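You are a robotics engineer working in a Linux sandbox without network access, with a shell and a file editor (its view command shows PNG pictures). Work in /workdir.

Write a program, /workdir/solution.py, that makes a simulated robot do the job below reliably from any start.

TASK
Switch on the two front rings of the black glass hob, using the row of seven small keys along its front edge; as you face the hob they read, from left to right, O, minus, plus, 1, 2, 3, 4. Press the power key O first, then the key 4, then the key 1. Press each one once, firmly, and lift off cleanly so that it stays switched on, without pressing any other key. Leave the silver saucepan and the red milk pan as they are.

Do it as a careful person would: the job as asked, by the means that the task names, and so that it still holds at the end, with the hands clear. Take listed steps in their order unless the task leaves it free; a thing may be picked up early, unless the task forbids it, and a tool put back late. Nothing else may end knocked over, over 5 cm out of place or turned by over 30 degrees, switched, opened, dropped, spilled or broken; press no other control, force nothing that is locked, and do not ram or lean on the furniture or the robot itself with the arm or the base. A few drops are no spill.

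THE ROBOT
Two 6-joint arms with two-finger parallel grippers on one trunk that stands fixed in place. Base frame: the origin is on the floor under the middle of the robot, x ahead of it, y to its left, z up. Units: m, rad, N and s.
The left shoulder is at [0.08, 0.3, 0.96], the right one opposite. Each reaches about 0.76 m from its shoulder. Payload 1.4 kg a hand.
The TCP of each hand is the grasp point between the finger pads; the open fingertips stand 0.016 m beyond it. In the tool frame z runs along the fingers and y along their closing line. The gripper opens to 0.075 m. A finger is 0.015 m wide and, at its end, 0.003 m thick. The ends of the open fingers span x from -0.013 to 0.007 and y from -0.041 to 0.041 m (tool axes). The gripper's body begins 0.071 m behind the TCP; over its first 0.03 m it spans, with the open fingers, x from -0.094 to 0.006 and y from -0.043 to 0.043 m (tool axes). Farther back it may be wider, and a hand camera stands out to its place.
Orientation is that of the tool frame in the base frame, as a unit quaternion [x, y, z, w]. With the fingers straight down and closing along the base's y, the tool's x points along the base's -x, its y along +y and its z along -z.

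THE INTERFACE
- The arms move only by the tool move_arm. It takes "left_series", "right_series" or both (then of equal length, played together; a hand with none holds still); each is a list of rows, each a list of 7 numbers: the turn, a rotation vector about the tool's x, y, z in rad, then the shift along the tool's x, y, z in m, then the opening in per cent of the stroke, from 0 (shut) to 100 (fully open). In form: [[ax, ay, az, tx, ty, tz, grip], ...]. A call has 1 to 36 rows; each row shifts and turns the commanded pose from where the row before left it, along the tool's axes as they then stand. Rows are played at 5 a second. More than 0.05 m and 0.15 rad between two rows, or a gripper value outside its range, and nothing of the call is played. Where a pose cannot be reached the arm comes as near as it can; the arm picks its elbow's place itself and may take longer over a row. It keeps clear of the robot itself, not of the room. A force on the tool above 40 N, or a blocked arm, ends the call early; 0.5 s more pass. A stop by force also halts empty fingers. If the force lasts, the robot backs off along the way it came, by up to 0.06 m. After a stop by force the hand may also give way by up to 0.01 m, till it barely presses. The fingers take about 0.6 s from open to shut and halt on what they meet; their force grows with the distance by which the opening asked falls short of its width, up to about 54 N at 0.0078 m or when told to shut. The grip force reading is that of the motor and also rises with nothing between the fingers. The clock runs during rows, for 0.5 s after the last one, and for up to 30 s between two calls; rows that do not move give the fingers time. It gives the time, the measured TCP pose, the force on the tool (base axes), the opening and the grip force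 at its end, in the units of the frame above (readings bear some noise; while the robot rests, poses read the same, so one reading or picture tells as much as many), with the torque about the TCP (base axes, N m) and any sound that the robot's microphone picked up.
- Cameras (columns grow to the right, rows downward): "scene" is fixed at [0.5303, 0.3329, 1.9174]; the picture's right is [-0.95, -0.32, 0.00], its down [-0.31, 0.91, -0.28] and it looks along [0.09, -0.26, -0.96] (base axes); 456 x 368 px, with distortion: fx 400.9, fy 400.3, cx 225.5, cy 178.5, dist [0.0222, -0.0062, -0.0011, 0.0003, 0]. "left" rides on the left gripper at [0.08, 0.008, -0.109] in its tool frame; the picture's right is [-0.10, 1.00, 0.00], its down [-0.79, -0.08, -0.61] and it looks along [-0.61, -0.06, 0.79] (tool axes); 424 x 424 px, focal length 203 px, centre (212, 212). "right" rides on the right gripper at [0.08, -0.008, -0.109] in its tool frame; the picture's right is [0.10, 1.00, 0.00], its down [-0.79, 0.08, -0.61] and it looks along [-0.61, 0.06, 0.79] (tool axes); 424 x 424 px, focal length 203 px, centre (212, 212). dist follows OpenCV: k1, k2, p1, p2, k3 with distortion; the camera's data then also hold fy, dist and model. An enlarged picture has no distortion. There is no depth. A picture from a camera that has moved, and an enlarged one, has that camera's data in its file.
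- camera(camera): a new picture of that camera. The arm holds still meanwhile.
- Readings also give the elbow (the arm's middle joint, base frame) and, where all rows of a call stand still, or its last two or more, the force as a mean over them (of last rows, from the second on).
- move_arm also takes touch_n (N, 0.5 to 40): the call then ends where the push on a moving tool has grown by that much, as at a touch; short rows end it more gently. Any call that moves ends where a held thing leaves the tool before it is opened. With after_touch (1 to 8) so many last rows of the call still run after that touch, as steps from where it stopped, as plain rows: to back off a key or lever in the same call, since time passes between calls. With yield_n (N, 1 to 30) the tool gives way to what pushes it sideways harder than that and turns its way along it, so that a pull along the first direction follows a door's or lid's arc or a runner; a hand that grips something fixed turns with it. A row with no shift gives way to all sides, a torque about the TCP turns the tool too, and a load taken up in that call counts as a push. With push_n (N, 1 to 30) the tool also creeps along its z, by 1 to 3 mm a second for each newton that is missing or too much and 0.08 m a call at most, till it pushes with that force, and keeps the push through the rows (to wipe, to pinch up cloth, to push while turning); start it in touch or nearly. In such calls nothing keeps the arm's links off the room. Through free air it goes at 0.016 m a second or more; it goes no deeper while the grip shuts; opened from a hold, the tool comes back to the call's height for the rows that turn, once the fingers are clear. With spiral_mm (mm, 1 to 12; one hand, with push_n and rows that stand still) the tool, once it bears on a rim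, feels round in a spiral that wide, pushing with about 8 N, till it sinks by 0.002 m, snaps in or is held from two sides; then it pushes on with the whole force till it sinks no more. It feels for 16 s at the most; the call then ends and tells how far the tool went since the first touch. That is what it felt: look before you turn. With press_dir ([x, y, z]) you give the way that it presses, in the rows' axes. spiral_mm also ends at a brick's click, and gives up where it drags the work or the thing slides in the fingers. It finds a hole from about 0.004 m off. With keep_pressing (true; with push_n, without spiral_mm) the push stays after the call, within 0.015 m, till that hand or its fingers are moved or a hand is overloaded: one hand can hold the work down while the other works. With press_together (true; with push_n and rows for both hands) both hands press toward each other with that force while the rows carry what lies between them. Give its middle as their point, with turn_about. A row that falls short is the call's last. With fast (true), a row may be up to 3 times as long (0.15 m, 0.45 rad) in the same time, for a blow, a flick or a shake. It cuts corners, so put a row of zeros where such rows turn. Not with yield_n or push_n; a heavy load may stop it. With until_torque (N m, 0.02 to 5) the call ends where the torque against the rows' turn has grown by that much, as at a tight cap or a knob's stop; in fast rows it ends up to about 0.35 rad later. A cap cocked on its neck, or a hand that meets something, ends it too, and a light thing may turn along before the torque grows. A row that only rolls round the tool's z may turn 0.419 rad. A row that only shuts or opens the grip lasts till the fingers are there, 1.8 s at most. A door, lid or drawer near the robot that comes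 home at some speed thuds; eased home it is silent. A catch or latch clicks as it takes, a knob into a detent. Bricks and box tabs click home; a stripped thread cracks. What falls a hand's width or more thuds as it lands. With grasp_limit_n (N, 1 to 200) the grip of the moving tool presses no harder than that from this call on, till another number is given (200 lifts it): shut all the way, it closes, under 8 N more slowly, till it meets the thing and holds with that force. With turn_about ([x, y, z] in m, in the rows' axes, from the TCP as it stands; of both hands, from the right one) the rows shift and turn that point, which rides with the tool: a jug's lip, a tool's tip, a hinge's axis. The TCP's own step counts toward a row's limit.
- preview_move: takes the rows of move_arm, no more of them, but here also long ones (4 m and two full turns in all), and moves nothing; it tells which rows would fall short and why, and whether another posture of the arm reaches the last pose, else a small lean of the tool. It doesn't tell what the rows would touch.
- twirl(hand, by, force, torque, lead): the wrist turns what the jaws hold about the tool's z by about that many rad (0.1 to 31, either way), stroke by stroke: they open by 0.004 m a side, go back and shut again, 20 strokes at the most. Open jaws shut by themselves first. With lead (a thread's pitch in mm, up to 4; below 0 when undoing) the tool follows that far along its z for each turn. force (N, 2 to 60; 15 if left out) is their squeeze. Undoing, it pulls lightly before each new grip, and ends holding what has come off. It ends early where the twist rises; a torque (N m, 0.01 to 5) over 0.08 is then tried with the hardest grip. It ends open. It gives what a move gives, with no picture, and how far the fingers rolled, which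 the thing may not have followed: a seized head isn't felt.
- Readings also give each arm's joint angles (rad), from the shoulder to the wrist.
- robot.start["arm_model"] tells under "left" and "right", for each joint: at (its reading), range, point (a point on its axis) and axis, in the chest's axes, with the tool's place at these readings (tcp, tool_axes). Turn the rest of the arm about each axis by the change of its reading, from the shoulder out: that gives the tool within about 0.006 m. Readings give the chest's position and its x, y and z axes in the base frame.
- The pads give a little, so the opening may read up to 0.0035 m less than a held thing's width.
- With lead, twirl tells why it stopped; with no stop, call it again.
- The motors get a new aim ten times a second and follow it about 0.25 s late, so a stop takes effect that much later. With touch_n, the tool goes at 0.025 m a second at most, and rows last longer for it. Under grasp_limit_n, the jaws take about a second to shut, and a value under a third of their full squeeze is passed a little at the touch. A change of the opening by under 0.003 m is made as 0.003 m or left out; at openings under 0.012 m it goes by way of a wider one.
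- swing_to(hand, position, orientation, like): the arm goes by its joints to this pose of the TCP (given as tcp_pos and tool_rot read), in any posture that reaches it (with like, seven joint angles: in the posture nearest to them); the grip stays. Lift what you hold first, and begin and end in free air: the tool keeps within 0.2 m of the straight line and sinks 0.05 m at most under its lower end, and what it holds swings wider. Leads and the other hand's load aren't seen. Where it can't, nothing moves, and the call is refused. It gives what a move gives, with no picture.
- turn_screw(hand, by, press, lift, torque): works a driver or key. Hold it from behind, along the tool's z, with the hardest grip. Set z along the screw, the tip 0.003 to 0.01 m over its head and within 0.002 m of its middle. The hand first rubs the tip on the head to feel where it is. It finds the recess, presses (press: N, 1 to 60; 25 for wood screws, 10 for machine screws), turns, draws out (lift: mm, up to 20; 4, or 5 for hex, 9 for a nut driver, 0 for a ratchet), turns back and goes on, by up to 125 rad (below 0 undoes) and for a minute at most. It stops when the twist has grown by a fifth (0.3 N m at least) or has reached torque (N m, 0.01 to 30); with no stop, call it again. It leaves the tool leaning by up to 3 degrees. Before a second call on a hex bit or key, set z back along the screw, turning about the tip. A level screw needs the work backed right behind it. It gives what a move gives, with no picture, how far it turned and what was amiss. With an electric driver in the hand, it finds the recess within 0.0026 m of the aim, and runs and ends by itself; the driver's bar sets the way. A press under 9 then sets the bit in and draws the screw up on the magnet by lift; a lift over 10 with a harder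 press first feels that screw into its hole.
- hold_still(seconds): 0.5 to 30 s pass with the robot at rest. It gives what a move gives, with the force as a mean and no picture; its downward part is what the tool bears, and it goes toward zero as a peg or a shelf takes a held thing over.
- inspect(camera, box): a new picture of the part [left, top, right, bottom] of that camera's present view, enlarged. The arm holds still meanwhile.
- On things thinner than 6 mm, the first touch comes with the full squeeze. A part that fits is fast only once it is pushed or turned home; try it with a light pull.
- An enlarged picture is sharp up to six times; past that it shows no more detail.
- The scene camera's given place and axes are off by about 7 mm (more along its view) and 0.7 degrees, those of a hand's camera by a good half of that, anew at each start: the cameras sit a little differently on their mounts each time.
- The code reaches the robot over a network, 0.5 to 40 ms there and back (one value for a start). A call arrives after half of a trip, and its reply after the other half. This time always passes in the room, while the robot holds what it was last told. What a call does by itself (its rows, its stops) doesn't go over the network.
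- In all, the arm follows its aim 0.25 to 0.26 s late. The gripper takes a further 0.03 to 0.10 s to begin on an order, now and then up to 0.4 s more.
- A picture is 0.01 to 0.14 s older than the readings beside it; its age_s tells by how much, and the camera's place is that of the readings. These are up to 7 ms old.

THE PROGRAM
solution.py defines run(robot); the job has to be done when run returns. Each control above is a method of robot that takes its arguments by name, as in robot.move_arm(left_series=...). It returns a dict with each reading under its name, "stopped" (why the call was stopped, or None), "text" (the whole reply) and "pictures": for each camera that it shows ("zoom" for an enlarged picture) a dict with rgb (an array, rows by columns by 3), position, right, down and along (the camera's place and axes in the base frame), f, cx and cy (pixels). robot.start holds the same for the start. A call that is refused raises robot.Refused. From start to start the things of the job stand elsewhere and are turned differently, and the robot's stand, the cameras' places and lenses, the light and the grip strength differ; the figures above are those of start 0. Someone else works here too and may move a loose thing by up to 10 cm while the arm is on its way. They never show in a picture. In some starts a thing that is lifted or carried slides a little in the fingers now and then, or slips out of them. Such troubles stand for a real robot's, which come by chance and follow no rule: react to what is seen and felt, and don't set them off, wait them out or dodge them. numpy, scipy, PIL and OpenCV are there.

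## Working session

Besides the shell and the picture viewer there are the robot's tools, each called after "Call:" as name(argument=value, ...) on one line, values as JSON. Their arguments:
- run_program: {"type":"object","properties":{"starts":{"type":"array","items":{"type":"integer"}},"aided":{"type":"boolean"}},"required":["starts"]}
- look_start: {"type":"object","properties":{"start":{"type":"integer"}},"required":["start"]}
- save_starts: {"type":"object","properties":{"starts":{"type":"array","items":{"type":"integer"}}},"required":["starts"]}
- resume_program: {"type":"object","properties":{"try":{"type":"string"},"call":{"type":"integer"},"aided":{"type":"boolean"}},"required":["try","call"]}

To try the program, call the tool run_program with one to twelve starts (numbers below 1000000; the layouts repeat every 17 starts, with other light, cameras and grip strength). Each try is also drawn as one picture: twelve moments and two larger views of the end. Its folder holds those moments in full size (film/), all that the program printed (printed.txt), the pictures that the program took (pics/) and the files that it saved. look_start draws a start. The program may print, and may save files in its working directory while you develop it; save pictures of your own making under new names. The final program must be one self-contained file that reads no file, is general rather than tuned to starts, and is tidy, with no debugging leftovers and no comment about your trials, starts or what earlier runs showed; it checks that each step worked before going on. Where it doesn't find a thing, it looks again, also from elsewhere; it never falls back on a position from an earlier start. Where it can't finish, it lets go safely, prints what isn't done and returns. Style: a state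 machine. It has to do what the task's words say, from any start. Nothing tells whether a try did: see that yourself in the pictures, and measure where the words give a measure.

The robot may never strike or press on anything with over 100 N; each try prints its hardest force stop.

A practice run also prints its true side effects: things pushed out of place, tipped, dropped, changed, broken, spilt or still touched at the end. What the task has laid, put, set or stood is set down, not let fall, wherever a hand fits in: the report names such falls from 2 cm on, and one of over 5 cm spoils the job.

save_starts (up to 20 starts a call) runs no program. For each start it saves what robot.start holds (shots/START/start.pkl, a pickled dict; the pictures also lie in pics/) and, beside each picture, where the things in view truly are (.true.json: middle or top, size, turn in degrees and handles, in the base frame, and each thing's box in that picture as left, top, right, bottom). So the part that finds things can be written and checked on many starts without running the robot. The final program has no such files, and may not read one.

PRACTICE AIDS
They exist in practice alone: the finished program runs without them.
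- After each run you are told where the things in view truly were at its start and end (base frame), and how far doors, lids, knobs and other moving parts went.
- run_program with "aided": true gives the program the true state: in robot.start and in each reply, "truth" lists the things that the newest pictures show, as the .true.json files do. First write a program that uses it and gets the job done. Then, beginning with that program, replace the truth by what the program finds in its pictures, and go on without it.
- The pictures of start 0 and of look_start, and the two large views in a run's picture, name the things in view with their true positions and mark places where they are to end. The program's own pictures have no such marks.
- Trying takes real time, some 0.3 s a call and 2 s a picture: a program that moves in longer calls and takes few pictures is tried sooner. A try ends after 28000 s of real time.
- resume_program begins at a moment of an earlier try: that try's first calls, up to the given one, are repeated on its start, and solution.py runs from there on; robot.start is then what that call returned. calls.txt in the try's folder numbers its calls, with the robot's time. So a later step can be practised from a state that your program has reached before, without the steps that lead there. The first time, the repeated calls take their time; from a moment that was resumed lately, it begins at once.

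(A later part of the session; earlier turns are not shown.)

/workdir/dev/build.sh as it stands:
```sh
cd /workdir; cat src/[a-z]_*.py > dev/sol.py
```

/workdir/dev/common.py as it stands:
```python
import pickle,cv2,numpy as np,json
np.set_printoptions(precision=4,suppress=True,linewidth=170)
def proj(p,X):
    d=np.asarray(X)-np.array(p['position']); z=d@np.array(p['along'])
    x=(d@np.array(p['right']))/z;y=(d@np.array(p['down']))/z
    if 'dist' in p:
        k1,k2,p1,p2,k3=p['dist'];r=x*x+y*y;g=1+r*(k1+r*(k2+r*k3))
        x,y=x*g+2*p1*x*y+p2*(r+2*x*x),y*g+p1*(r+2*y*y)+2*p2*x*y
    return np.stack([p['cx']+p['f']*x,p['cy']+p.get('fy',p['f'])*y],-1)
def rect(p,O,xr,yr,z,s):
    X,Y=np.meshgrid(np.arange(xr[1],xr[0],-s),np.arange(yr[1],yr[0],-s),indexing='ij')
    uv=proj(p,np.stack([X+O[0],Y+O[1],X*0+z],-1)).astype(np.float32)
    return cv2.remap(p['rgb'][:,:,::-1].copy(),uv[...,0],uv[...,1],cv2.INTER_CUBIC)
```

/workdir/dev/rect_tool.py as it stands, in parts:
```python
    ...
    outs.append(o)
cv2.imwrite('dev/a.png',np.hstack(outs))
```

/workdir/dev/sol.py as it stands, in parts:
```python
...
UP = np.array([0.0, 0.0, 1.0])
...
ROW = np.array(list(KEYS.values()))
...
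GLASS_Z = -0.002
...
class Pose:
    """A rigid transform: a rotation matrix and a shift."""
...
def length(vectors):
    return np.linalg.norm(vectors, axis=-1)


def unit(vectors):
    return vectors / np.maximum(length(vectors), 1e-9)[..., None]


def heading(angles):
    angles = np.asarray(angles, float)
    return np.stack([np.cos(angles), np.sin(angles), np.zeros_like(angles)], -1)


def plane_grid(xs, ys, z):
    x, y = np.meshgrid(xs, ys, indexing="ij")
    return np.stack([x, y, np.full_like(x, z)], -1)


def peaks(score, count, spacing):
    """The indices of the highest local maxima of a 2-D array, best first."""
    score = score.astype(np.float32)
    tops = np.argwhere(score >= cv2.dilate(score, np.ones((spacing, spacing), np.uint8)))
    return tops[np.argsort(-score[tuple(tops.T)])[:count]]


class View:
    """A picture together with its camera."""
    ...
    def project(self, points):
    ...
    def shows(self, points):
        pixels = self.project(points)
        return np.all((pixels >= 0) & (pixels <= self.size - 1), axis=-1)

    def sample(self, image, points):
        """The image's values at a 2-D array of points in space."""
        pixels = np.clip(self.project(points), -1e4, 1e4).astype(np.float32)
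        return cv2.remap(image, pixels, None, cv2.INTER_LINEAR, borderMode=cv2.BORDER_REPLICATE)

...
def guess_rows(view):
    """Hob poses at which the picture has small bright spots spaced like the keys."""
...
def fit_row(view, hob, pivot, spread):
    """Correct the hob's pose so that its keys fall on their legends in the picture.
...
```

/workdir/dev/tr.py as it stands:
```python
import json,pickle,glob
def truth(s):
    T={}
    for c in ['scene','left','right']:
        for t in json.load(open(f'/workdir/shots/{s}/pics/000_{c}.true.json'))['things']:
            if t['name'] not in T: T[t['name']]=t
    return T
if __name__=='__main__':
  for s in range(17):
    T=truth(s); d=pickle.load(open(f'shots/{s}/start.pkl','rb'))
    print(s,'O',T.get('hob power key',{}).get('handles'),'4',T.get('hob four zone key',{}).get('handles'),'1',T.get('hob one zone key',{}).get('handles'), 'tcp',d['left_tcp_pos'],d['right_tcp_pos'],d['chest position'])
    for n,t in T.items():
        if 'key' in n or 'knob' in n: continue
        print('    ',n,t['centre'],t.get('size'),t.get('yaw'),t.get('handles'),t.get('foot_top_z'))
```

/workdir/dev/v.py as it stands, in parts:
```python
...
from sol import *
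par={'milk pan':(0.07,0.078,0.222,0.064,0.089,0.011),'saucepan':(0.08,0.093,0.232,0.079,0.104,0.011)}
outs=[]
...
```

```bash
cd /workdir; cat > src/d_pans.py <<'E'


# ---------------------------------------------------------------- finding the pans

PanShape = namedtuple("PanShape", "name radius height root_z end_z reach red")
PAN_SHAPES = (PanShape("milk pan", 0.07, 0.068, 0.056, 0.089, 0.222, True),
              PanShape("saucepan", 0.08, 0.083, 0.071, 0.104, 0.232, False))
HANDLE_RADIUS = 0.011
Pan = namedtuple("Pan", "shape centre handles")


def handle_line(shape, centre, yaws, fractions):
    """Points on the handle's axis, from its root (0) to its end (1), for each yaw."""
    fractions = np.asarray(fractions, float)[:, None]
    out = shape.radius + fractions * (shape.reach - shape.radius)
    rise = shape.root_z + fractions * (shape.end_z - shape.root_z)
    return centre + heading(yaws)[..., None, :] * out + rise * UP


def edge_directions(image, floor):
    """The brightness gradient along rows and columns, scaled to about one at clear edges."""
    smooth = cv2.GaussianBlur(np.log(image + 25), None, 0.8)
    gradient = np.stack(np.gradient(smooth), -1)
    return gradient / np.sqrt((gradient ** 2).sum(-1, keepdims=True) + floor ** 2)


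def find_rim(view, hob, shape, visible):
    """The pan's middle in the hob frame and how well its rim shows there."""
    step = 0.0015
    ground = plane_grid(np.arange(-0.1, 0.56, step), np.arange(-0.53, 0.28, step), shape.height)
    rgb = view.sample(view.rgb, hob(ground))
    seen = view.sample(visible, hob(ground)) * view.shows(hob(ground))
    edges = edge_directions(rgb[..., 0], 0.03) * seen[..., None]
    offsets = np.stack(np.mgrid[-60:61, -60:61], -1) * step

    def mean_over(image, weights):
        return cv2.filter2D(image.astype(np.float32), -1, weights.astype(np.float32))

    def ring(radius):
        weights = np.exp(-0.5 * ((length(offsets) - radius) / step) ** 2)
        return weights / weights.sum()

    outline = ring(shape.radius + 0.001)
    rim = -sum(mean_over(edges[..., k], outline * unit(offsets)[..., k]) for k in (0, 1))
    redness = (rgb[..., 0] - rgb[..., 1:].max(axis=2)) / (rgb[..., 0] + 25)
    red_rim = mean_over(np.clip(6 * redness - 1, 0, 1) * seen, ring(shape.radius - 0.002))
    share = np.maximum(mean_over(seen, outline), 0.6)
    white = rgb.min(axis=2)
    light = np.clip((white - np.percentile(white, 35)) / 50, 0, 1)
    disc = length(offsets) < 0.55 * shape.radius
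    filled = mean_over(np.maximum(light, 1 - seen), disc / disc.sum())
    colour = red_rim / share if shape.red else 1 - red_rim / share
    score = rim / share * filled * (0.3 + 0.7 * colour)
    i, j = peaks(score, 1, 9)[0]
    return ground[i, j] * (1, 1, 0), float(score[i, j])


def handle_scores(view, hob, shape, centre, visible, yaws):
    """For each yaw, how well both edges of a handle show, and how much of it is in sight."""
    fractions = np.linspace(0.22, 0.97, 24)
    axis = hob(handle_line(shape, centre, yaws, fractions))
    along = unit(axis[:, -1:] - axis[:, :1])
    across = unit(np.cross(along, axis - view.camera.pos))
    edges = [edge_directions(view.rgb[..., k], 0.025).astype(np.float32) for k in range(3)]
    run = unit(view.project(axis + 0.002 * along) - view.project(axis))[..., ::-1]
    normal = run[..., ::-1] * (1, -1)
    seen = view.sample(visible, axis) * view.shows(axis)

    def edge_at(offset):
        strengths = []
        for channel in edges:
            gradient = view.sample(channel, axis + offset * across)
            strength = np.abs((gradient * normal).sum(-1)) - 1.5 * np.abs((gradient * run).sum(-1))
            strengths.append(np.maximum(strength, 0))
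        return (np.mean(strengths, axis=0) * seen).sum(-1) / np.maximum(seen.sum(-1), 10)

    sides = [np.max([edge_at(side * HANDLE_RADIUS * width) for width in (0.85, 1.0, 1.15)], axis=0)
             for side in (-1, 1)]
    return np.sqrt(sides[0] * sides[1]), seen.mean(axis=-1)
E
sh dev/build.sh; cat > dev/t_pan.py <<'E'
from common import *
import sol,time,glob,tr,sys
from sol import *
def test(tag,v,hob,T,O):
    out=[];vis=np.ones(v.white.shape,np.float32)
    for sh in PAN_SHAPES:
        if sh.name not in T: continue
        t=T[sh.name];d=heading(np.radians(t['yaw']));c=np.array(t['centre'])-0.076*d-O;c[2]=0
        ce,q=find_rim(v,hob,sh,vis)
        yaws=np.radians(np.arange(0,360,1.0))
        sc,seen=handle_scores(v,hob,sh,ce,vis,yaws)
        b=sc.argmax();far=np.abs((np.arange(360)-b+180)%360-180)>12
        e=(b-t['yaw']+180)%360-180
        out.append('%s err %4.0f %4.0f q %.2f yawerr %4d sc %.2f 2nd %.2f %s'%(sh.name[:4],*(1000*(ce-c)[:2]),q,e,sc[b],sc[far].max(),'BAD' if abs(e)>4 or length(ce-c)>0.006 else '   '))
    print(tag,' | '.join(out))
for s in sorted(int(x.split('/')[-1]) for x in glob.glob('shots/*')):
    d=pickle.load(open(f'shots/{s}/start.pkl','rb'));T=tr.truth(s)
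    O=np.array(T['hob one zone key']['handles'][0])+[0,0.14,0]
    v=View(d['pictures']['scene']);h=guess_rows(v)[0]
    if length(h.pos-O)>0.03: print('ROW BAD',s,h.pos-O)
    test(s,v,h,T,O)
for s in [1,2,13]:
    D=pickle.load(open(f'runs/005_start{s}/data.pkl','rb'))
    O=np.array(D['truth']['hob power key']['handles'][0])
    h=guess_rows(View(D['scene']))[0]
    hs=fit_row(View(D['row']),h,h(ROW[3]),[0.01,0.01,0.03,0.01,0.01,0.012]).hob
    t=time.time();test('z%d'%s,View(D['hob']),hs,D['truth'],O);print(time.time()-t)
E
python3 dev/t_pan.py
```

```text
0 milk err    1    1 q 0.77 yawerr    0 sc 0.52 2nd 0.45     | sauc err    1    1 q 0.91 yawerr    0 sc 0.62 2nd 0.32    
1 milk err    1    2 q 0.64 yawerr    0 sc 0.57 2nd 0.26     | sauc err    1    3 q 0.91 yawerr    1 sc 0.85 2nd 0.39    
2 milk err   -1    2 q 0.89 yawerr    1 sc 0.75 2nd 0.25     | sauc err   -1    2 q 0.92 yawerr    0 sc 0.59 2nd 0.37    
3 milk err    2    1 q 0.57 yawerr  -74 sc 0.50 2nd 0.50 BAD | sauc err    1    3 q 0.82 yawerr    1 sc 0.51 2nd 0.39    
4 milk err    4   -1 q 0.65 yawerr    0 sc 0.63 2nd 0.36     | sauc err    3    2 q 0.76 yawerr    1 sc 0.63 2nd 0.36    
5 milk err    3    2 q 0.66 yawerr    0 sc 0.84 2nd 0.43     | sauc err    1    3 q 0.76 yawerr  127 sc 0.50 2nd 0.47 BAD
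6 milk err   -1    1 q 0.83 yawerr    0 sc 0.63 2nd 0.37     | sauc err    0   -2 q 0.92 yawerr    0 sc 0.76 2nd 0.32    
7 milk err    2    1 q 0.69 yawerr    1 sc 0.70 2nd 0.42     | sauc err    1    4 q 0.88 yawerr    1 sc 0.50 2nd 0.41    
8 milk err    2    5 q 0.58 yawerr  -71 sc 0.67 2nd 0.53 BAD | sauc err   -2    1 q 0.87 yawerr   -3 sc 0.45 2nd 0.35    
9 milk err   -1    2 q 0.79 yawerr    1 sc 0.68 2nd 0.26     | sauc err   -2    2 q 0.93 yawerr    0 sc 0.49 2nd 0.33    
10 milk err    2    3 q 0.74 yawerr   -1 sc 0.35 2nd 0.31     | sauc err   -1    1 q 0.75 yawerr  -96 sc 0.41 2nd 0.41 BAD
11 milk err    3    1 q 0.76 yawerr    0 sc 0.45 2nd 0.26     | sauc err    0    1 q 0.93 yawerr    1 sc 0.46 2nd 0.27    
12 milk err    2   -6 q 0.63 yawerr    0 sc 0.67 2nd 0.34 BAD | sauc err    5    1 q 0.77 yawerr    0 sc 0.59 2nd 0.41    
13 milk err    2    2 q 0.63 yawerr   -1 sc 0.75 2nd 0.38     | sauc err    1    1 q 0.91 yawerr    0 sc 0.59 2nd 0.37    
14 milk err   -1    7 q 0.88 yawerr    1 sc 0.75 2nd 0.39 BAD | sauc err   -4    2 q 0.93 yawerr    8 sc 0.52 2nd 0.45 BAD
15 milk err   -1    2 q 0.87 yawerr   -1 sc 0.66 2nd 0.26     | sauc err   -1    0 q 0.94 yawerr    1 sc 0.49 2nd 0.44    
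16 milk err    3   -2 q 0.64 yawerr   -1 sc 0.63 2nd 0.33     | sauc err    2    3 q 0.60 yawerr    0 sc 0.53 2nd 0.36    
17 milk err    3    1 q 0.80 yawerr   -2 sc 0.65 2nd 0.38     | sauc err    2    1 q 0.86 yawerr    0 sc 0.52 2nd 0.40    
18 milk err   -0    1 q 0.79 yawerr    0 sc 0.60 2nd 0.35     | sauc err    1    1 q 0.93 yawerr    1 sc 0.64 2nd 0.31    
19 milk err    3    1 q 0.75 yawerr   -2 sc 0.70 2nd 0.31     | sauc err    2    3 q 0.85 yawerr    1 sc 0.74 2nd 0.39    
20 milk err    2    2 q 0.72 yawerr    0 sc 0.67 2nd 0.52     | sauc err    1    1 q 0.78 yawerr    0 sc 0.58 2nd 0.39    
21 milk err    4   -1 q 0.47 yawerr    0 sc 0.51 2nd 0.26     | sauc err    5    2 q 0.66 yawerr    1 sc 0.58 2nd 0.41    
22 milk err    3    1 q 0.68 yawerr    1 sc 0.66 2nd 0.32     | sauc err   -1    3 q 0.57 yawerr    2 sc 0.68 2nd 0.47    
23 milk err    6    1 q 0.70 yawerr    1 sc 0.72 2nd 0.36 BAD | sauc err    2    4 q 0.89 yawerr    0 sc 0.66 2nd 0.28    
24 milk err   -1   -0 q 0.74 yawerr    1 sc 0.76 2nd 0.32     | sauc err   -1   -0 q 0.75 yawerr    1 sc 0.64 2nd 0.38    
25 milk err    1   -1 q 0.70 yawerr    1 sc 0.53 2nd 0.37     | sauc err    1    1 q 0.62 yawerr    1 sc 0.68 2nd 0.46    
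26 milk err    3    3 q 0.69 yawerr    0 sc 0.58 2nd 0.21     | sauc err    1    5 q 0.85 yawerr   -3 sc 0.32 2nd 0.30    
27 milk err    0    5 q 0.79 yawerr    0 sc 0.52 2nd 0.32     | sauc err   -2    1 q 0.78 yawerr    0 sc 0.41 2nd 0.37    
28 milk err    3   -0 q 0.64 yawerr    1 sc 0.62 2nd 0.32     | sauc err    0    2 q 0.86 yawerr    0 sc 0.52 2nd 0.36    
29 milk err    0    3 q 0.81 yawerr    1 sc 0.68 2nd 0.34     | sauc err    2    1 q 0.92 yawerr   -1 sc 0.60 2nd 0.32    
30 milk err    3    2 q 0.74 yawerr    0 sc 0.77 2nd 0.36     | sauc err    3    1 q 0.90 yawerr   -2 sc 0.61 2nd 0.36    
31 milk err   -2    2 q 0.75 yawerr    0 sc 0.71 2nd 0.34     | sauc err   -2   -1 q 0.81 yawerr  -53 sc 0.47 2nd 0.44 BAD
32 milk err   -1    3 q 0.83 yawerr    0 sc 0.56 2nd 0.26     | sauc err    1    0 q 0.92 yawerr   -1 sc 0.45 2nd 0.44    
33 milk err   -1    1 q 0.88 yawerr    0 sc 0.55 2nd 0.31     | sauc err   -1   -2 q 0.80 yawerr    0 sc 0.53 2nd 0.36    
34 milk err   -3    2 q 0.73 yawerr    1 sc 0.57 2nd 0.37     | sauc err   -4   -0 q 0.67 yawerr  -14 sc 0.43 2nd 0.39 BAD
35 milk err    6   -1 q 0.46 yawerr    1 sc 0.57 2nd 0.28 BAD | sauc err    3    6 q 0.72 yawerr    2 sc 0.71 2nd 0.26 BAD
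36 milk err    0    4 q 0.66 yawerr    0 sc 0.72 2nd 0.31     | sauc err   -2    3 q 0.87 yawerr    4 sc 0.62 2nd 0.33    
37 milk err    2   -1 q 0.61 yawerr    0 sc 0.62 2nd 0.27     | sauc err  -13  -30 q 0.51 yawerr  117 sc 0.36 2nd 0.34 BAD
38 milk err   -0    2 q 0.77 yawerr    0 sc 0.47 2nd 0.26     | sauc err   -1    0 q 0.84 yawerr   -2 sc 0.48 2nd 0.32    
39 milk err    3    1 q 0.57 yawerr    0 sc 0.80 2nd 0.32     | sauc err    2    1 q 0.72 yawerr  128 sc 0.48 2nd 0.43 BAD
40 milk err    3    3 q 0.77 yawerr    1 sc 0.61 2nd 0.23     | sauc err    0    4 q 0.93 yawerr    1 sc 0.65 2nd 0.43    
41 milk err    1   -2 q 0.52 yawerr    1 sc 0.65 2nd 0.37     | sauc err    5    3 q 0.55 yawerr    0 sc 0.55 2nd 0.43    
42 milk err    2   -1 q 0.63 yawerr   -1 sc 0.54 2nd 0.32     | sauc err    2    3 q 0.73 yawerr    0 sc 0.52 2nd 0.45    
43 milk err    2    3 q 0.75 yawerr    1 sc 0.76 2nd 0.52     | sauc err   -0    2 q 0.97 yawerr    0 sc 0.54 2nd 0.32    
44 milk err    0    3 q 0.83 yawerr    0 sc 0.61 2nd 0.25     | sauc err   -1    1 q 0.82 yawerr    1 sc 0.45 2nd 0.44    
45 milk err    3   -0 q 0.68 yawerr   -1 sc 0.59 2nd 0.28     | sauc err    0    2 q 0.88 yawerr    0 sc 0.49 2nd 0.31    
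46 milk err    0    1 q 0.83 yawerr    1 sc 0.51 2nd 0.31     | sauc err    3    1 q 0.87 yawerr    0 sc 0.56 2nd 0.39    
47 milk err    3    3 q 0.74 yawerr    1 sc 0.65 2nd 0.35     | sauc err   -0    4 q 0.91 yawerr    1 sc 0.64 2nd 0.35    
48 milk err    1    4 q 0.74 yawerr    1 sc 0.62 2nd 0.37     | sauc err   -2    1 q 0.91 yawerr    0 sc 0.62 2nd 0.35    
49 milk err    4    2 q 0.59 yawerr    1 sc 0.73 2nd 0.27     | sauc err    1    3 q 0.82 yawerr    0 sc 0.56 2nd 0.52    
50 milk err    0   -0 q 0.77 yawerr    2 sc 0.57 2nd 0.25     | sauc err   -1    3 q 0.75 yawerr    1 sc 0.53 2nd 0.38    
51 milk err   -2    2 q 0.65 yawerr    0 sc 0.61 2nd 0.44     | sauc err   -2    1 q 0.86 yawerr   48 sc 0.56 2nd 0.41 BAD
52 milk err    6    2 q 0.62 yawerr    1 sc 0.64 2nd 0.44 BAD | sauc err    3    4 q 0.89 yawerr    1 sc 0.76 2nd 0.30    
53 milk err    2   -1 q 0.62 yawerr    0 sc 0.67 2nd 0.26     | sauc err    2    3 q 0.71 yawerr   20 sc 0.41 2nd 0.37 BAD
54 milk err   -1    4 q 0.88 yawerr    0 sc 0.60 2nd 0.44     | sauc err   -2   -2 q 0.84 yawerr   -1 sc 0.47 2nd 0.40    
55 milk err   -3    0 q 0.79 yawerr    1 sc 0.62 2nd 0.28     | sauc err   -3   -1 q 0.85 yawerr    2 sc 0.54 2nd 0.29    
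56 milk err    1    4 q 0.72 yawerr    0 sc 0.76 2nd 0.40     | sauc err   -1    1 q 0.77 yawerr    2 sc 0.58 2nd 0.39    
z1 milk err   -0    1 q 0.61 yawerr    0 sc 0.67 2nd 0.25     | sauc err   -0    1 q 0.89 yawerr    2 sc 0.72 2nd 0.33    
0.2818026542663574
z2 milk err    0   -1 q 0.81 yawerr    0 sc 0.82 2nd 0.29     | sauc err    1    2 q 0.85 yawerr    0 sc 0.62 2nd 0.29    
0.2783479690551758
z13 milk err    0    2 q 0.63 yawerr    0 sc 0.75 2nd 0.37     | sauc err   -0   -1 q 0.87 yawerr    0 sc 0.60 2nd 0.32    
0.2802736759185791
```

```bash
cd /workdir; python3 - <<'E'
s=open('src/d_pans.py').read()
a=s.index('def handle_scores')
s=s[:a]+'''def handle_scores(view, hob, shape, centre, visible, yaws):
    """For each yaw, how much a strip looks like the handle, and how much of it is in sight.

    A handle has two long straight edges, and no edges run across it.
    """
    stretches = (len(yaws), 4, 10)
    axis = hob(handle_line(shape, centre, yaws, np.linspace(0.2, 0.96, 40)))
    along = unit(axis[:, -1:] - axis[:, :1])
    across = unit(np.cross(along, axis - view.camera.pos))
    edges = edge_directions(view.rgb.mean(axis=2), 0.025).astype(np.float32)
    run = unit(view.project(axis + 0.002 * along) - view.project(axis))[..., ::-1]
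    normal = run[..., ::-1] * (1, -1)
    seen = view.sample(visible, axis) * view.shows(axis)
    count = np.maximum(seen.sum(axis=-1), 16)

    def gradient(width, direction):
        return (view.sample(edges, axis + width * HANDLE_RADIUS * across) * direction).sum(-1) * seen

    def straight_edge(width):
        steady = np.abs(gradient(width, normal).reshape(stretches).sum(axis=-1)).sum(axis=-1)
        return np.maximum(steady - np.abs(gradient(width, run)).sum(axis=-1), 0) / count

    sides = [np.max([straight_edge(side * width) for width in (0.75, 0.9, 1.05, 1.2)], axis=0)
             for side in (-1, 1)]
    crossings = np.mean([np.abs(gradient(width, run)).sum(axis=-1) / count
                         for width in (-0.5, 0.0, 0.5)], axis=0)
    return np.sqrt(sides[0] * sides[1]) - crossings, seen.mean(axis=-1)
'''
open('src/d_pans.py','w').write(s)
E
sh dev/build.sh; python3 dev/t_pan.py > dev/o.txt; grep -E "BAD|^z" dev/o.txt; python3 - <<'E'
import re,numpy as np
t=open('/workdir/dev/o.txt').read()
a=np.array([[float(x) for x in m] for m in re.findall(r'yawerr +(-?\d+) sc (\S+) 2nd (\S+)',t)])
print(np.percentile(a[:,1],[0,5,25,50]),np.percentile(a[:,2],[50,75,95,100]))
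E
```

```text
8 milk err    2    5 q 0.58 yawerr  -70 sc 0.58 2nd 0.43 BAD | sauc err   -2    1 q 0.87 yawerr    1 sc 0.40 2nd 0.18    
10 milk err    2    3 q 0.74 yawerr    9 sc 0.13 2nd -0.02 BAD | sauc err   -1    1 q 0.75 yawerr  -95 sc 0.12 2nd 0.07 BAD
12 milk err    2   -6 q 0.63 yawerr    0 sc 0.49 2nd 0.09 BAD | sauc err    5    1 q 0.77 yawerr   -2 sc 0.52 2nd 0.17    
14 milk err   -1    7 q 0.88 yawerr    1 sc 0.55 2nd 0.07 BAD | sauc err   -4    2 q 0.93 yawerr    1 sc 0.27 2nd 0.18    
23 milk err    6    1 q 0.70 yawerr   -1 sc 0.57 2nd 0.05 BAD | sauc err    2    4 q 0.89 yawerr    0 sc 0.46 2nd -0.12    
26 milk err    3    3 q 0.69 yawerr    0 sc 0.29 2nd -0.25     | sauc err    1    5 q 0.85 yawerr   59 sc -0.05 2nd -0.07 BAD
27 milk err    0    5 q 0.79 yawerr    0 sc 0.18 2nd 0.00     | sauc err   -2    1 q 0.78 yawerr   58 sc 0.14 2nd 0.09 BAD
35 milk err    6   -1 q 0.46 yawerr   -1 sc 0.37 2nd -0.09 BAD | sauc err    3    6 q 0.72 yawerr    2 sc 0.63 2nd -0.05 BAD
37 milk err    2   -1 q 0.61 yawerr    1 sc 0.38 2nd -0.20     | sauc err  -13  -30 q 0.51 yawerr  -22 sc -0.02 2nd -0.04 BAD
44 milk err    0    3 q 0.83 yawerr    0 sc 0.39 2nd -0.20     | sauc err   -1    1 q 0.82 yawerr   53 sc 0.18 2nd 0.16 BAD
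51 milk err   -2    2 q 0.65 yawerr    0 sc 0.33 2nd -0.06     | sauc err   -2    1 q 0.86 yawerr   48 sc 0.49 2nd 0.05 BAD
52 milk err    6    2 q 0.62 yawerr    0 sc 0.44 2nd 0.13 BAD | sauc err    3    4 q 0.89 yawerr    0 sc 0.62 2nd -0.10    
z1 milk err   -0    1 q 0.61 yawerr   -1 sc 0.38 2nd -0.18     | sauc err   -0    1 q 0.89 yawerr    1 sc 0.66 2nd 0.11    
z2 milk err    0   -1 q 0.81 yawerr   -1 sc 0.67 2nd -0.27     | sauc err    1    2 q 0.85 yawerr    0 sc 0.53 2nd -0.06    
z13 milk err    0    2 q 0.63 yawerr    0 sc 0.67 2nd 0.15     | sauc err   -0   -1 q 0.87 yawerr    0 sc 0.32 2nd 0.07    
[-0.05    0.14    0.3275  0.43  ] [0.05   0.15   0.2605 0.43  ]
```

```bash
cd /workdir; cat > dev/v.py <<'E'
from common import *
from sol import *
import tr
outs=[]
for s,n in [(8,0),(10,0),(10,1),(26,1),(27,1),(37,1),(44,1),(51,1)]:
    d=pickle.load(open(f'shots/{s}/start.pkl','rb'));T=tr.truth(s);sh=PAN_SHAPES[n]
    O=np.array(T['hob one zone key']['handles'][0])+[0,0.14,0]
    v=View(d['pictures']['scene']);h=guess_rows(v)[0]
    t=T[sh.name];c=np.array(t['centre'])-0.076*heading(np.radians(t['yaw']))-O;c[2]=0
    o=rect(d['pictures']['scene'],h(c),(-0.25,0.25),(-0.25,0.25),0.913+sh.height,0.00125)[:400,:400]
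    o=cv2.convertScaleAbs(o,alpha=1.4);cv2.putText(o,f'{s} {sh.name}',(5,20),0,0.6,(0,255,0),2);outs.append(o)
cv2.imwrite('dev/a.png',np.vstack([np.hstack(outs[:4]),np.hstack(outs[4:])]))
E
python3 dev/v.py
```

```text
(no output)
```

View /workdir/dev/a.png

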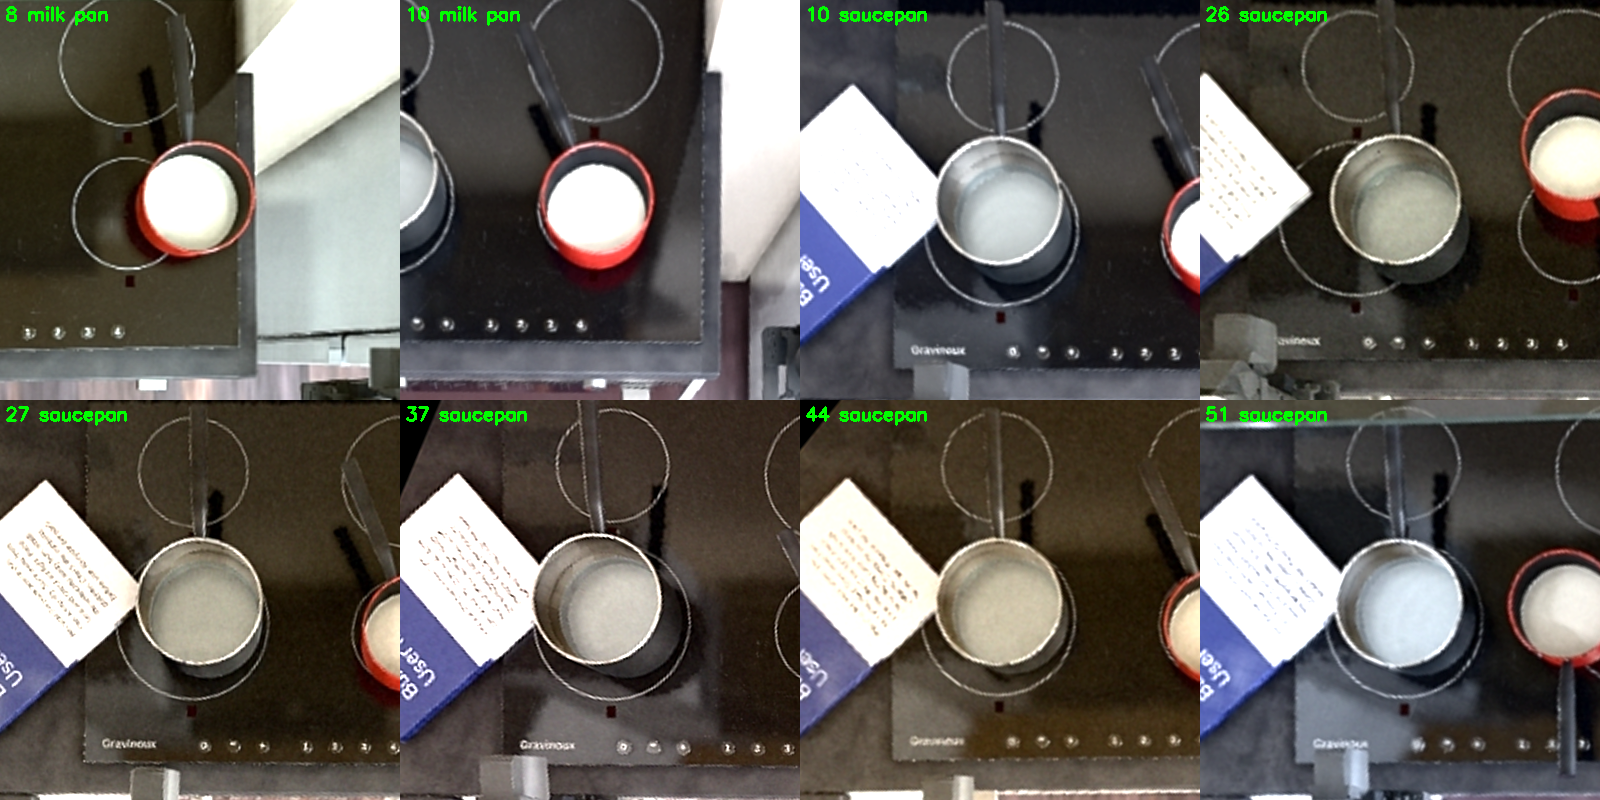

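```bash
cd /workdir; python3 - <<'E'
s=open('src/d_pans.py').read()
a=s.index('def handle_scores')
s=s[:a]+'''def strip_frame(view, axis):
    """For lines in space: their sideways direction, and their run and normal in the picture."""
    along = unit(axis[:, -1:] - axis[:, :1])
    run = unit(view.project(axis + 0.002 * along) - view.project(axis))[..., ::-1]
    return unit(np.cross(along, axis - view.camera.pos)) * HANDLE_RADIUS, run, run[..., ::-1] * (1, -1)


def outline_scores(view, axis, seen):
    """How much each line looks like a grey rod: two long edges, and none across it."""
    across, run, normal = strip_frame(view, axis)
    channels = [edge_directions(view.rgb[..., k], 0.02).astype(np.float32) for k in (0, 2)]
    count = np.maximum(seen.sum(axis=-1), 16)

    def gradient(edges, width, direction):
        return (view.sample(edges, axis + width * across) * direction).sum(-1) * seen

    def straight_edge(edges, width):
        steady = np.abs(gradient(edges, width, normal).reshape(len(axis), 4, -1).sum(-1)).sum(-1)
        return np.maximum(steady - 0.7 * np.abs(gradient(edges, width, run)).sum(-1), 0) / count

    sides = [np.max([straight_edge(edges, side * width) for edges in channels
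                     for width in (0.75, 0.9, 1.05, 1.2)], axis=0) for side in (-1, 1)]
    crossings = np.mean([np.abs(gradient(edges, width, run)).sum(-1) / count
                         for edges in channels for width in (-0.5, 0.0, 0.5)], axis=0)
    middle = np.median([view.sample(view.white, axis + width * across)
                        for width in (-0.6, -0.3, 0.0, 0.3, 0.6)], axis=0)
    glare = (np.clip((middle - 150) / 50, 0, 1) * seen).sum(-1) / count
    return np.sqrt(sides[0] * sides[1]) - 0.6 * crossings - 0.6 * glare


def mirror_scores(view, axis, seen):
    """How much each line looks like a rod's mirror image: darker than both its flanks."""
    across = strip_frame(view, axis)[0]
    grey = np.log(cv2.GaussianBlur(view.rgb.mean(axis=2), None, 0.7) + 25)
    left, middle, right = (view.sample(grey, axis + width * across) for width in (-1.6, 0.0, 1.6))
    darker = np.clip((np.minimum(left, right) - middle) / 0.25, 0, 1)
    return (darker * seen).sum(-1) / np.maximum(seen.sum(-1), 16)


def handle_scores(view, hob, shape, centre, visible, yaws):
    """For each yaw, the evidence for a handle there, and how much of it would be in sight."""
    line = handle_line(shape, centre, yaws, np.linspace(0.2, 0.96, 40))
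    axis, mirrored = hob(line), hob(line * (1, 1, -1) + 2 * GLASS_Z * UP)
    seen, mirror_seen = (view.sample(visible, points) * view.shows(points) for points in (axis, mirrored))
    scores = outline_scores(view, axis, seen) + 0.6 * mirror_scores(view, mirrored, mirror_seen)
    return scores, seen.mean(axis=-1)
'''
s=s.replace('''    outline = ring(shape.radius + 0.001)
    rim = -sum(mean_over(edges[..., k], outline * unit(offsets)[..., k]) for k in (0, 1))
''','''    outline = ring(shape.radius + 0.001)
    ridge = 0.7 * outline - 0.3 * ring(shape.radius - 0.005)
    rim = -sum(mean_over(edges[..., k], ridge * unit(offsets)[..., k]) for k in (0, 1))
''').replace("np.percentile(white, 35)) / 50","np.percentile(white, 25)) / 35")
open('src/d_pans.py','w').write(s)
E
cat > dev/st.py <<'E'
import re,numpy as np
t=open('/workdir/dev/o.txt').read()
a=np.array([[float(x) for x in m] for m in re.findall(r'q (\S+) yawerr +(-?\d+) sc (\S+) 2nd (\S+)',t)])
print('q',np.percentile(a[:,0],[0,5,50]),'sc',np.percentile(a[:,2],[0,5,25,50]),'2nd',np.percentile(a[:,3],[50,75,95,100]))
E
sh dev/build.sh; python3 dev/t_pan.py > dev/o.txt; grep -E "BAD|^z" dev/o.txt; python3 dev/st.py
```

```text
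12 milk err    2   -6 q 0.56 yawerr    0 sc 1.21 2nd 0.40 BAD | sauc err    5    1 q 0.72 yawerr   -2 sc 1.16 2nd 0.37    
14 milk err   -1    7 q 0.72 yawerr   -1 sc 1.01 2nd 0.30 BAD | sauc err   -4    2 q 0.80 yawerr    1 sc 0.95 2nd 0.43    
23 milk err    6    1 q 0.60 yawerr    1 sc 1.14 2nd 0.50 BAD | sauc err    2    4 q 0.80 yawerr    4 sc 0.89 2nd 0.14    
35 milk err    6   -1 q 0.40 yawerr    1 sc 1.06 2nd 0.23 BAD | sauc err    3    6 q 0.62 yawerr    0 sc 1.17 2nd 0.20 BAD
52 milk err    6    2 q 0.52 yawerr    2 sc 1.16 2nd 0.46 BAD | sauc err    3    4 q 0.76 yawerr    0 sc 1.22 2nd 0.17    
z1 milk err   -0    1 q 0.58 yawerr   -1 sc 0.57 2nd 0.09     | sauc err   -0    1 q 0.79 yawerr    1 sc 1.25 2nd 0.32    
z2 milk err    0   -1 q 0.73 yawerr    0 sc 1.23 2nd -0.03     | sauc err    1    2 q 0.73 yawerr    1 sc 1.23 2nd 0.18    
z13 milk err    0    2 q 0.54 yawerr    0 sc 1.22 2nd 0.35     | sauc err   -0   -1 q 0.74 yawerr    2 sc 0.56 2nd 0.28    
q [0.4    0.5085 0.69  ] sc [0.51   0.5695 0.8675 1.045 ] 2nd [0.295  0.4025 0.511  1.06  ]
```

```bash
cd /workdir; cat > dev/v.py <<'E'
from common import *
from sol import *
def tool(r,h): return Pose(Rotation.from_quat(r[h+'_tool_rot']).as_matrix(),r[h+'_tcp_pos'])
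def rec(pic,T):
    v=View(pic);s=0.0002
    Z,Y=np.meshgrid(np.arange(0.036,-0.03,-s),np.arange(-0.07,0.07,s),indexing='ij')
    o=v.sample(v.rgb,T(np.stack([Y*0+0.006,Y,Z],-1)))[:330,:700,::-1].clip(0,255).astype(np.uint8).copy()
    o=cv2.convertScaleAbs(o,alpha=1.3)
    o[::5,::50]=(0,0,255);o[30::50,::5]=(0,0,255)
    return o
outs=[]
for s in [1,2,13]:
    D=pickle.load(open(f'runs/005_start{s}/data.pkl','rb'))
    outs.append(rec(D['tip_open'],tool(D['r_open'],'left')))
for s,h in [(0,'left'),(0,'right'),(4,'left')]:
    d=pickle.load(open(f'shots/{s}/start.pkl','rb'));outs.append(rec(d['pictures'][h],tool(d,h)))
cv2.imwrite('dev/a.png',np.hstack([np.vstack(outs[:3]),np.vstack(outs[3:])]))
E
python3 dev/v.py
```

```text
(no output)
```

View /workdir/dev/a.png

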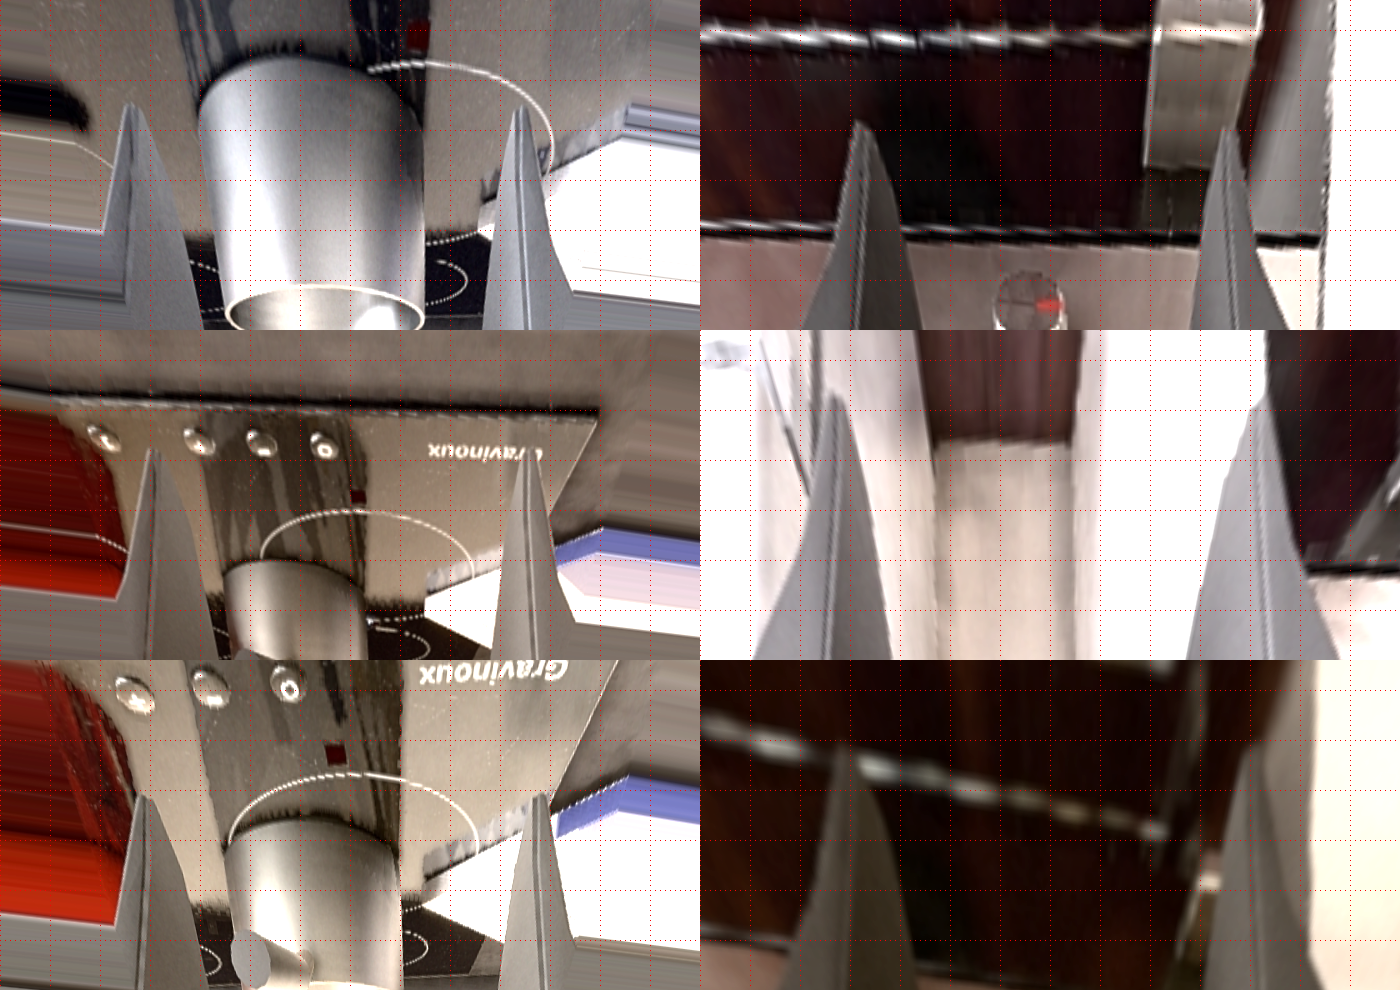

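```bash
cd /workdir; cat > src/e_mount.py <<'E'


# ---------------------------------------------------------------- the hand camera's mount

# Edges of a finger as its camera sees them: tool x, distance from the pad's face, tool z.
FINGER_EDGES = (
    [(0.006, 0.0, 0.016), (0.006, 0.0022, 0.016)],
    [(0.006, 0.0024, 0.015), (0.006, 0.0042, 0.003), (0.006, 0.0064, -0.010),
     (0.006, 0.009, -0.019), (0.006, 0.015, -0.035)],
    [(0.005, -0.0005, 0.016), (0.0, -0.0005, 0.016), (-0.006, 0.0, 0.016), (-0.019, 0.0, 0.0)],
)


def find_mount_error(sightings):
    """Where the camera really sits on the hand, from the outline of the open fingers.

    sightings holds (view, tool pose, finger gap).  Returns the camera's offset from its
    given place in tool axes, and how well the outline matched.
    """
    models = []
    for view, tool, gap in sightings:
        points, ahead = [], []
        for side, edge in itertools.product((-1, 1), FINGER_EDGES):
            corners = (np.array(edge) + (0, gap / 2, 0)) * (1, side, 1)
            for first, second in zip(corners, corners[1:]):
                stretch = np.linspace(first, second, 9)
                points.append(stretch[1:-1])
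                ahead.append(stretch[2:])
        points, ahead = np.concatenate(points), np.concatenate(ahead)
        run = unit(view.project(tool(ahead)) - view.project(tool(points)))
        edges = [edge_directions(view.rgb[..., k], 0.03).astype(np.float32) for k in (0, 2)]
        models.append((view, tool, points, run * (1, -1), edges))

    def match(offsets):
        total = 0.0
        for view, tool, points, normal, edges in models:
            placed = tool(points - offsets[:, None])
            total = total + np.mean([np.abs((view.sample(channel, placed) * normal).sum(-1))
                                     for channel in edges], axis=(0, 2))
        return total / len(models)

    best = np.zeros(3)
    for step, count in ((0.001, 12), (0.0003, 6)):
        offsets = best + step * np.array(list(itertools.product(range(-count, count + 1), repeat=3)))
        scores = match(offsets)
        best = offsets[scores.argmax()]
    return best, float(scores.max())
E
sh dev/build.sh; cat > dev/t_mount.py <<'E'
from common import *
from sol import *
import time
def tool(r,h): return Pose(Rotation.from_quat(r[h+'_tool_rot']).as_matrix(),r[h+'_tcp_pos'])
def crop(pic,T,off):
    v=View(pic);s=0.0004;out=[]
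    for side in(-1,1):
        Z,Y=np.meshgrid(np.arange(0.026,-0.014,-s),np.arange(-0.012,0.012,s)+side*0.0375,indexing='ij')
        o=v.sample(v.rgb,T(np.stack([Y*0+0.006,Y,Z],-1)-off))[:100,:60,::-1].clip(0,255).astype(np.uint8).copy()
        o=cv2.convertScaleAbs(o,alpha=1.5);o[25,::3]=(0,255,0);o[:20:3,30]=(0,255,0);out.append(o)
    return np.hstack(out)
ims=[];res=[]
for s in [1,2,13]:
    D=pickle.load(open(f'runs/005_start{s}/data.pkl','rb'));T=tool(D['r_open'],'left')
    d=pickle.load(open(f'shots/{s}/start.pkl','rb'))
    t=time.time();a=find_mount_error([(View(D['tip_open']),T,0.0749)]);b=find_mount_error([(View(d['pictures']['left']),tool(d,'left'),0.0749)])
    print(s,a,b,time.time()-t);ims.append(crop(D['tip_open'],T,a[0]))
for s in range(30):
  for h in ['left','right']:
    d=pickle.load(open(f'shots/{s}/start.pkl','rb'));T=tool(d,h)
    o,q=find_mount_error([(View(d['pictures'][h]),T,d[h+'_finger_gap'])]);res.append([*o,q]);ims.append(crop(d['pictures'][h],T,o))
res=np.array(res);print(res.mean(0),res.std(0),np.abs(res).max(0),res[:,3].min())
ims=ims[:60];cv2.imwrite('dev/a.png',np.vstack([np.hstack(ims[i*12:i*12+12]) for i in range(5)]))
E
python3 dev/t_mount.py
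```

```text
1 (array([-0.0013,  0.0047,  0.0018]), 0.6526199172049522) (array([-0.0013,  0.0047,  0.0016]), 0.871908180189709) 1.131514072418213
2 (array([ 0.002 ,  0.002 , -0.0006]), 0.6140127274830652) (array([0.0007, 0.0027, 0.0003]), 0.8760306021281153) 1.1001973152160645
13 (array([-0.0014,  0.0016,  0.0094]), 0.6620868633943091) (array([-0.003,  0.001,  0.01 ]), 0.8612011162982756) 1.008770227432251
[-0.0027 -0.0005  0.0028  0.8828] [0.0035 0.0027 0.0039 0.0498] [0.0106 0.008  0.0132 0.969 ] 0.7578325753391341
```

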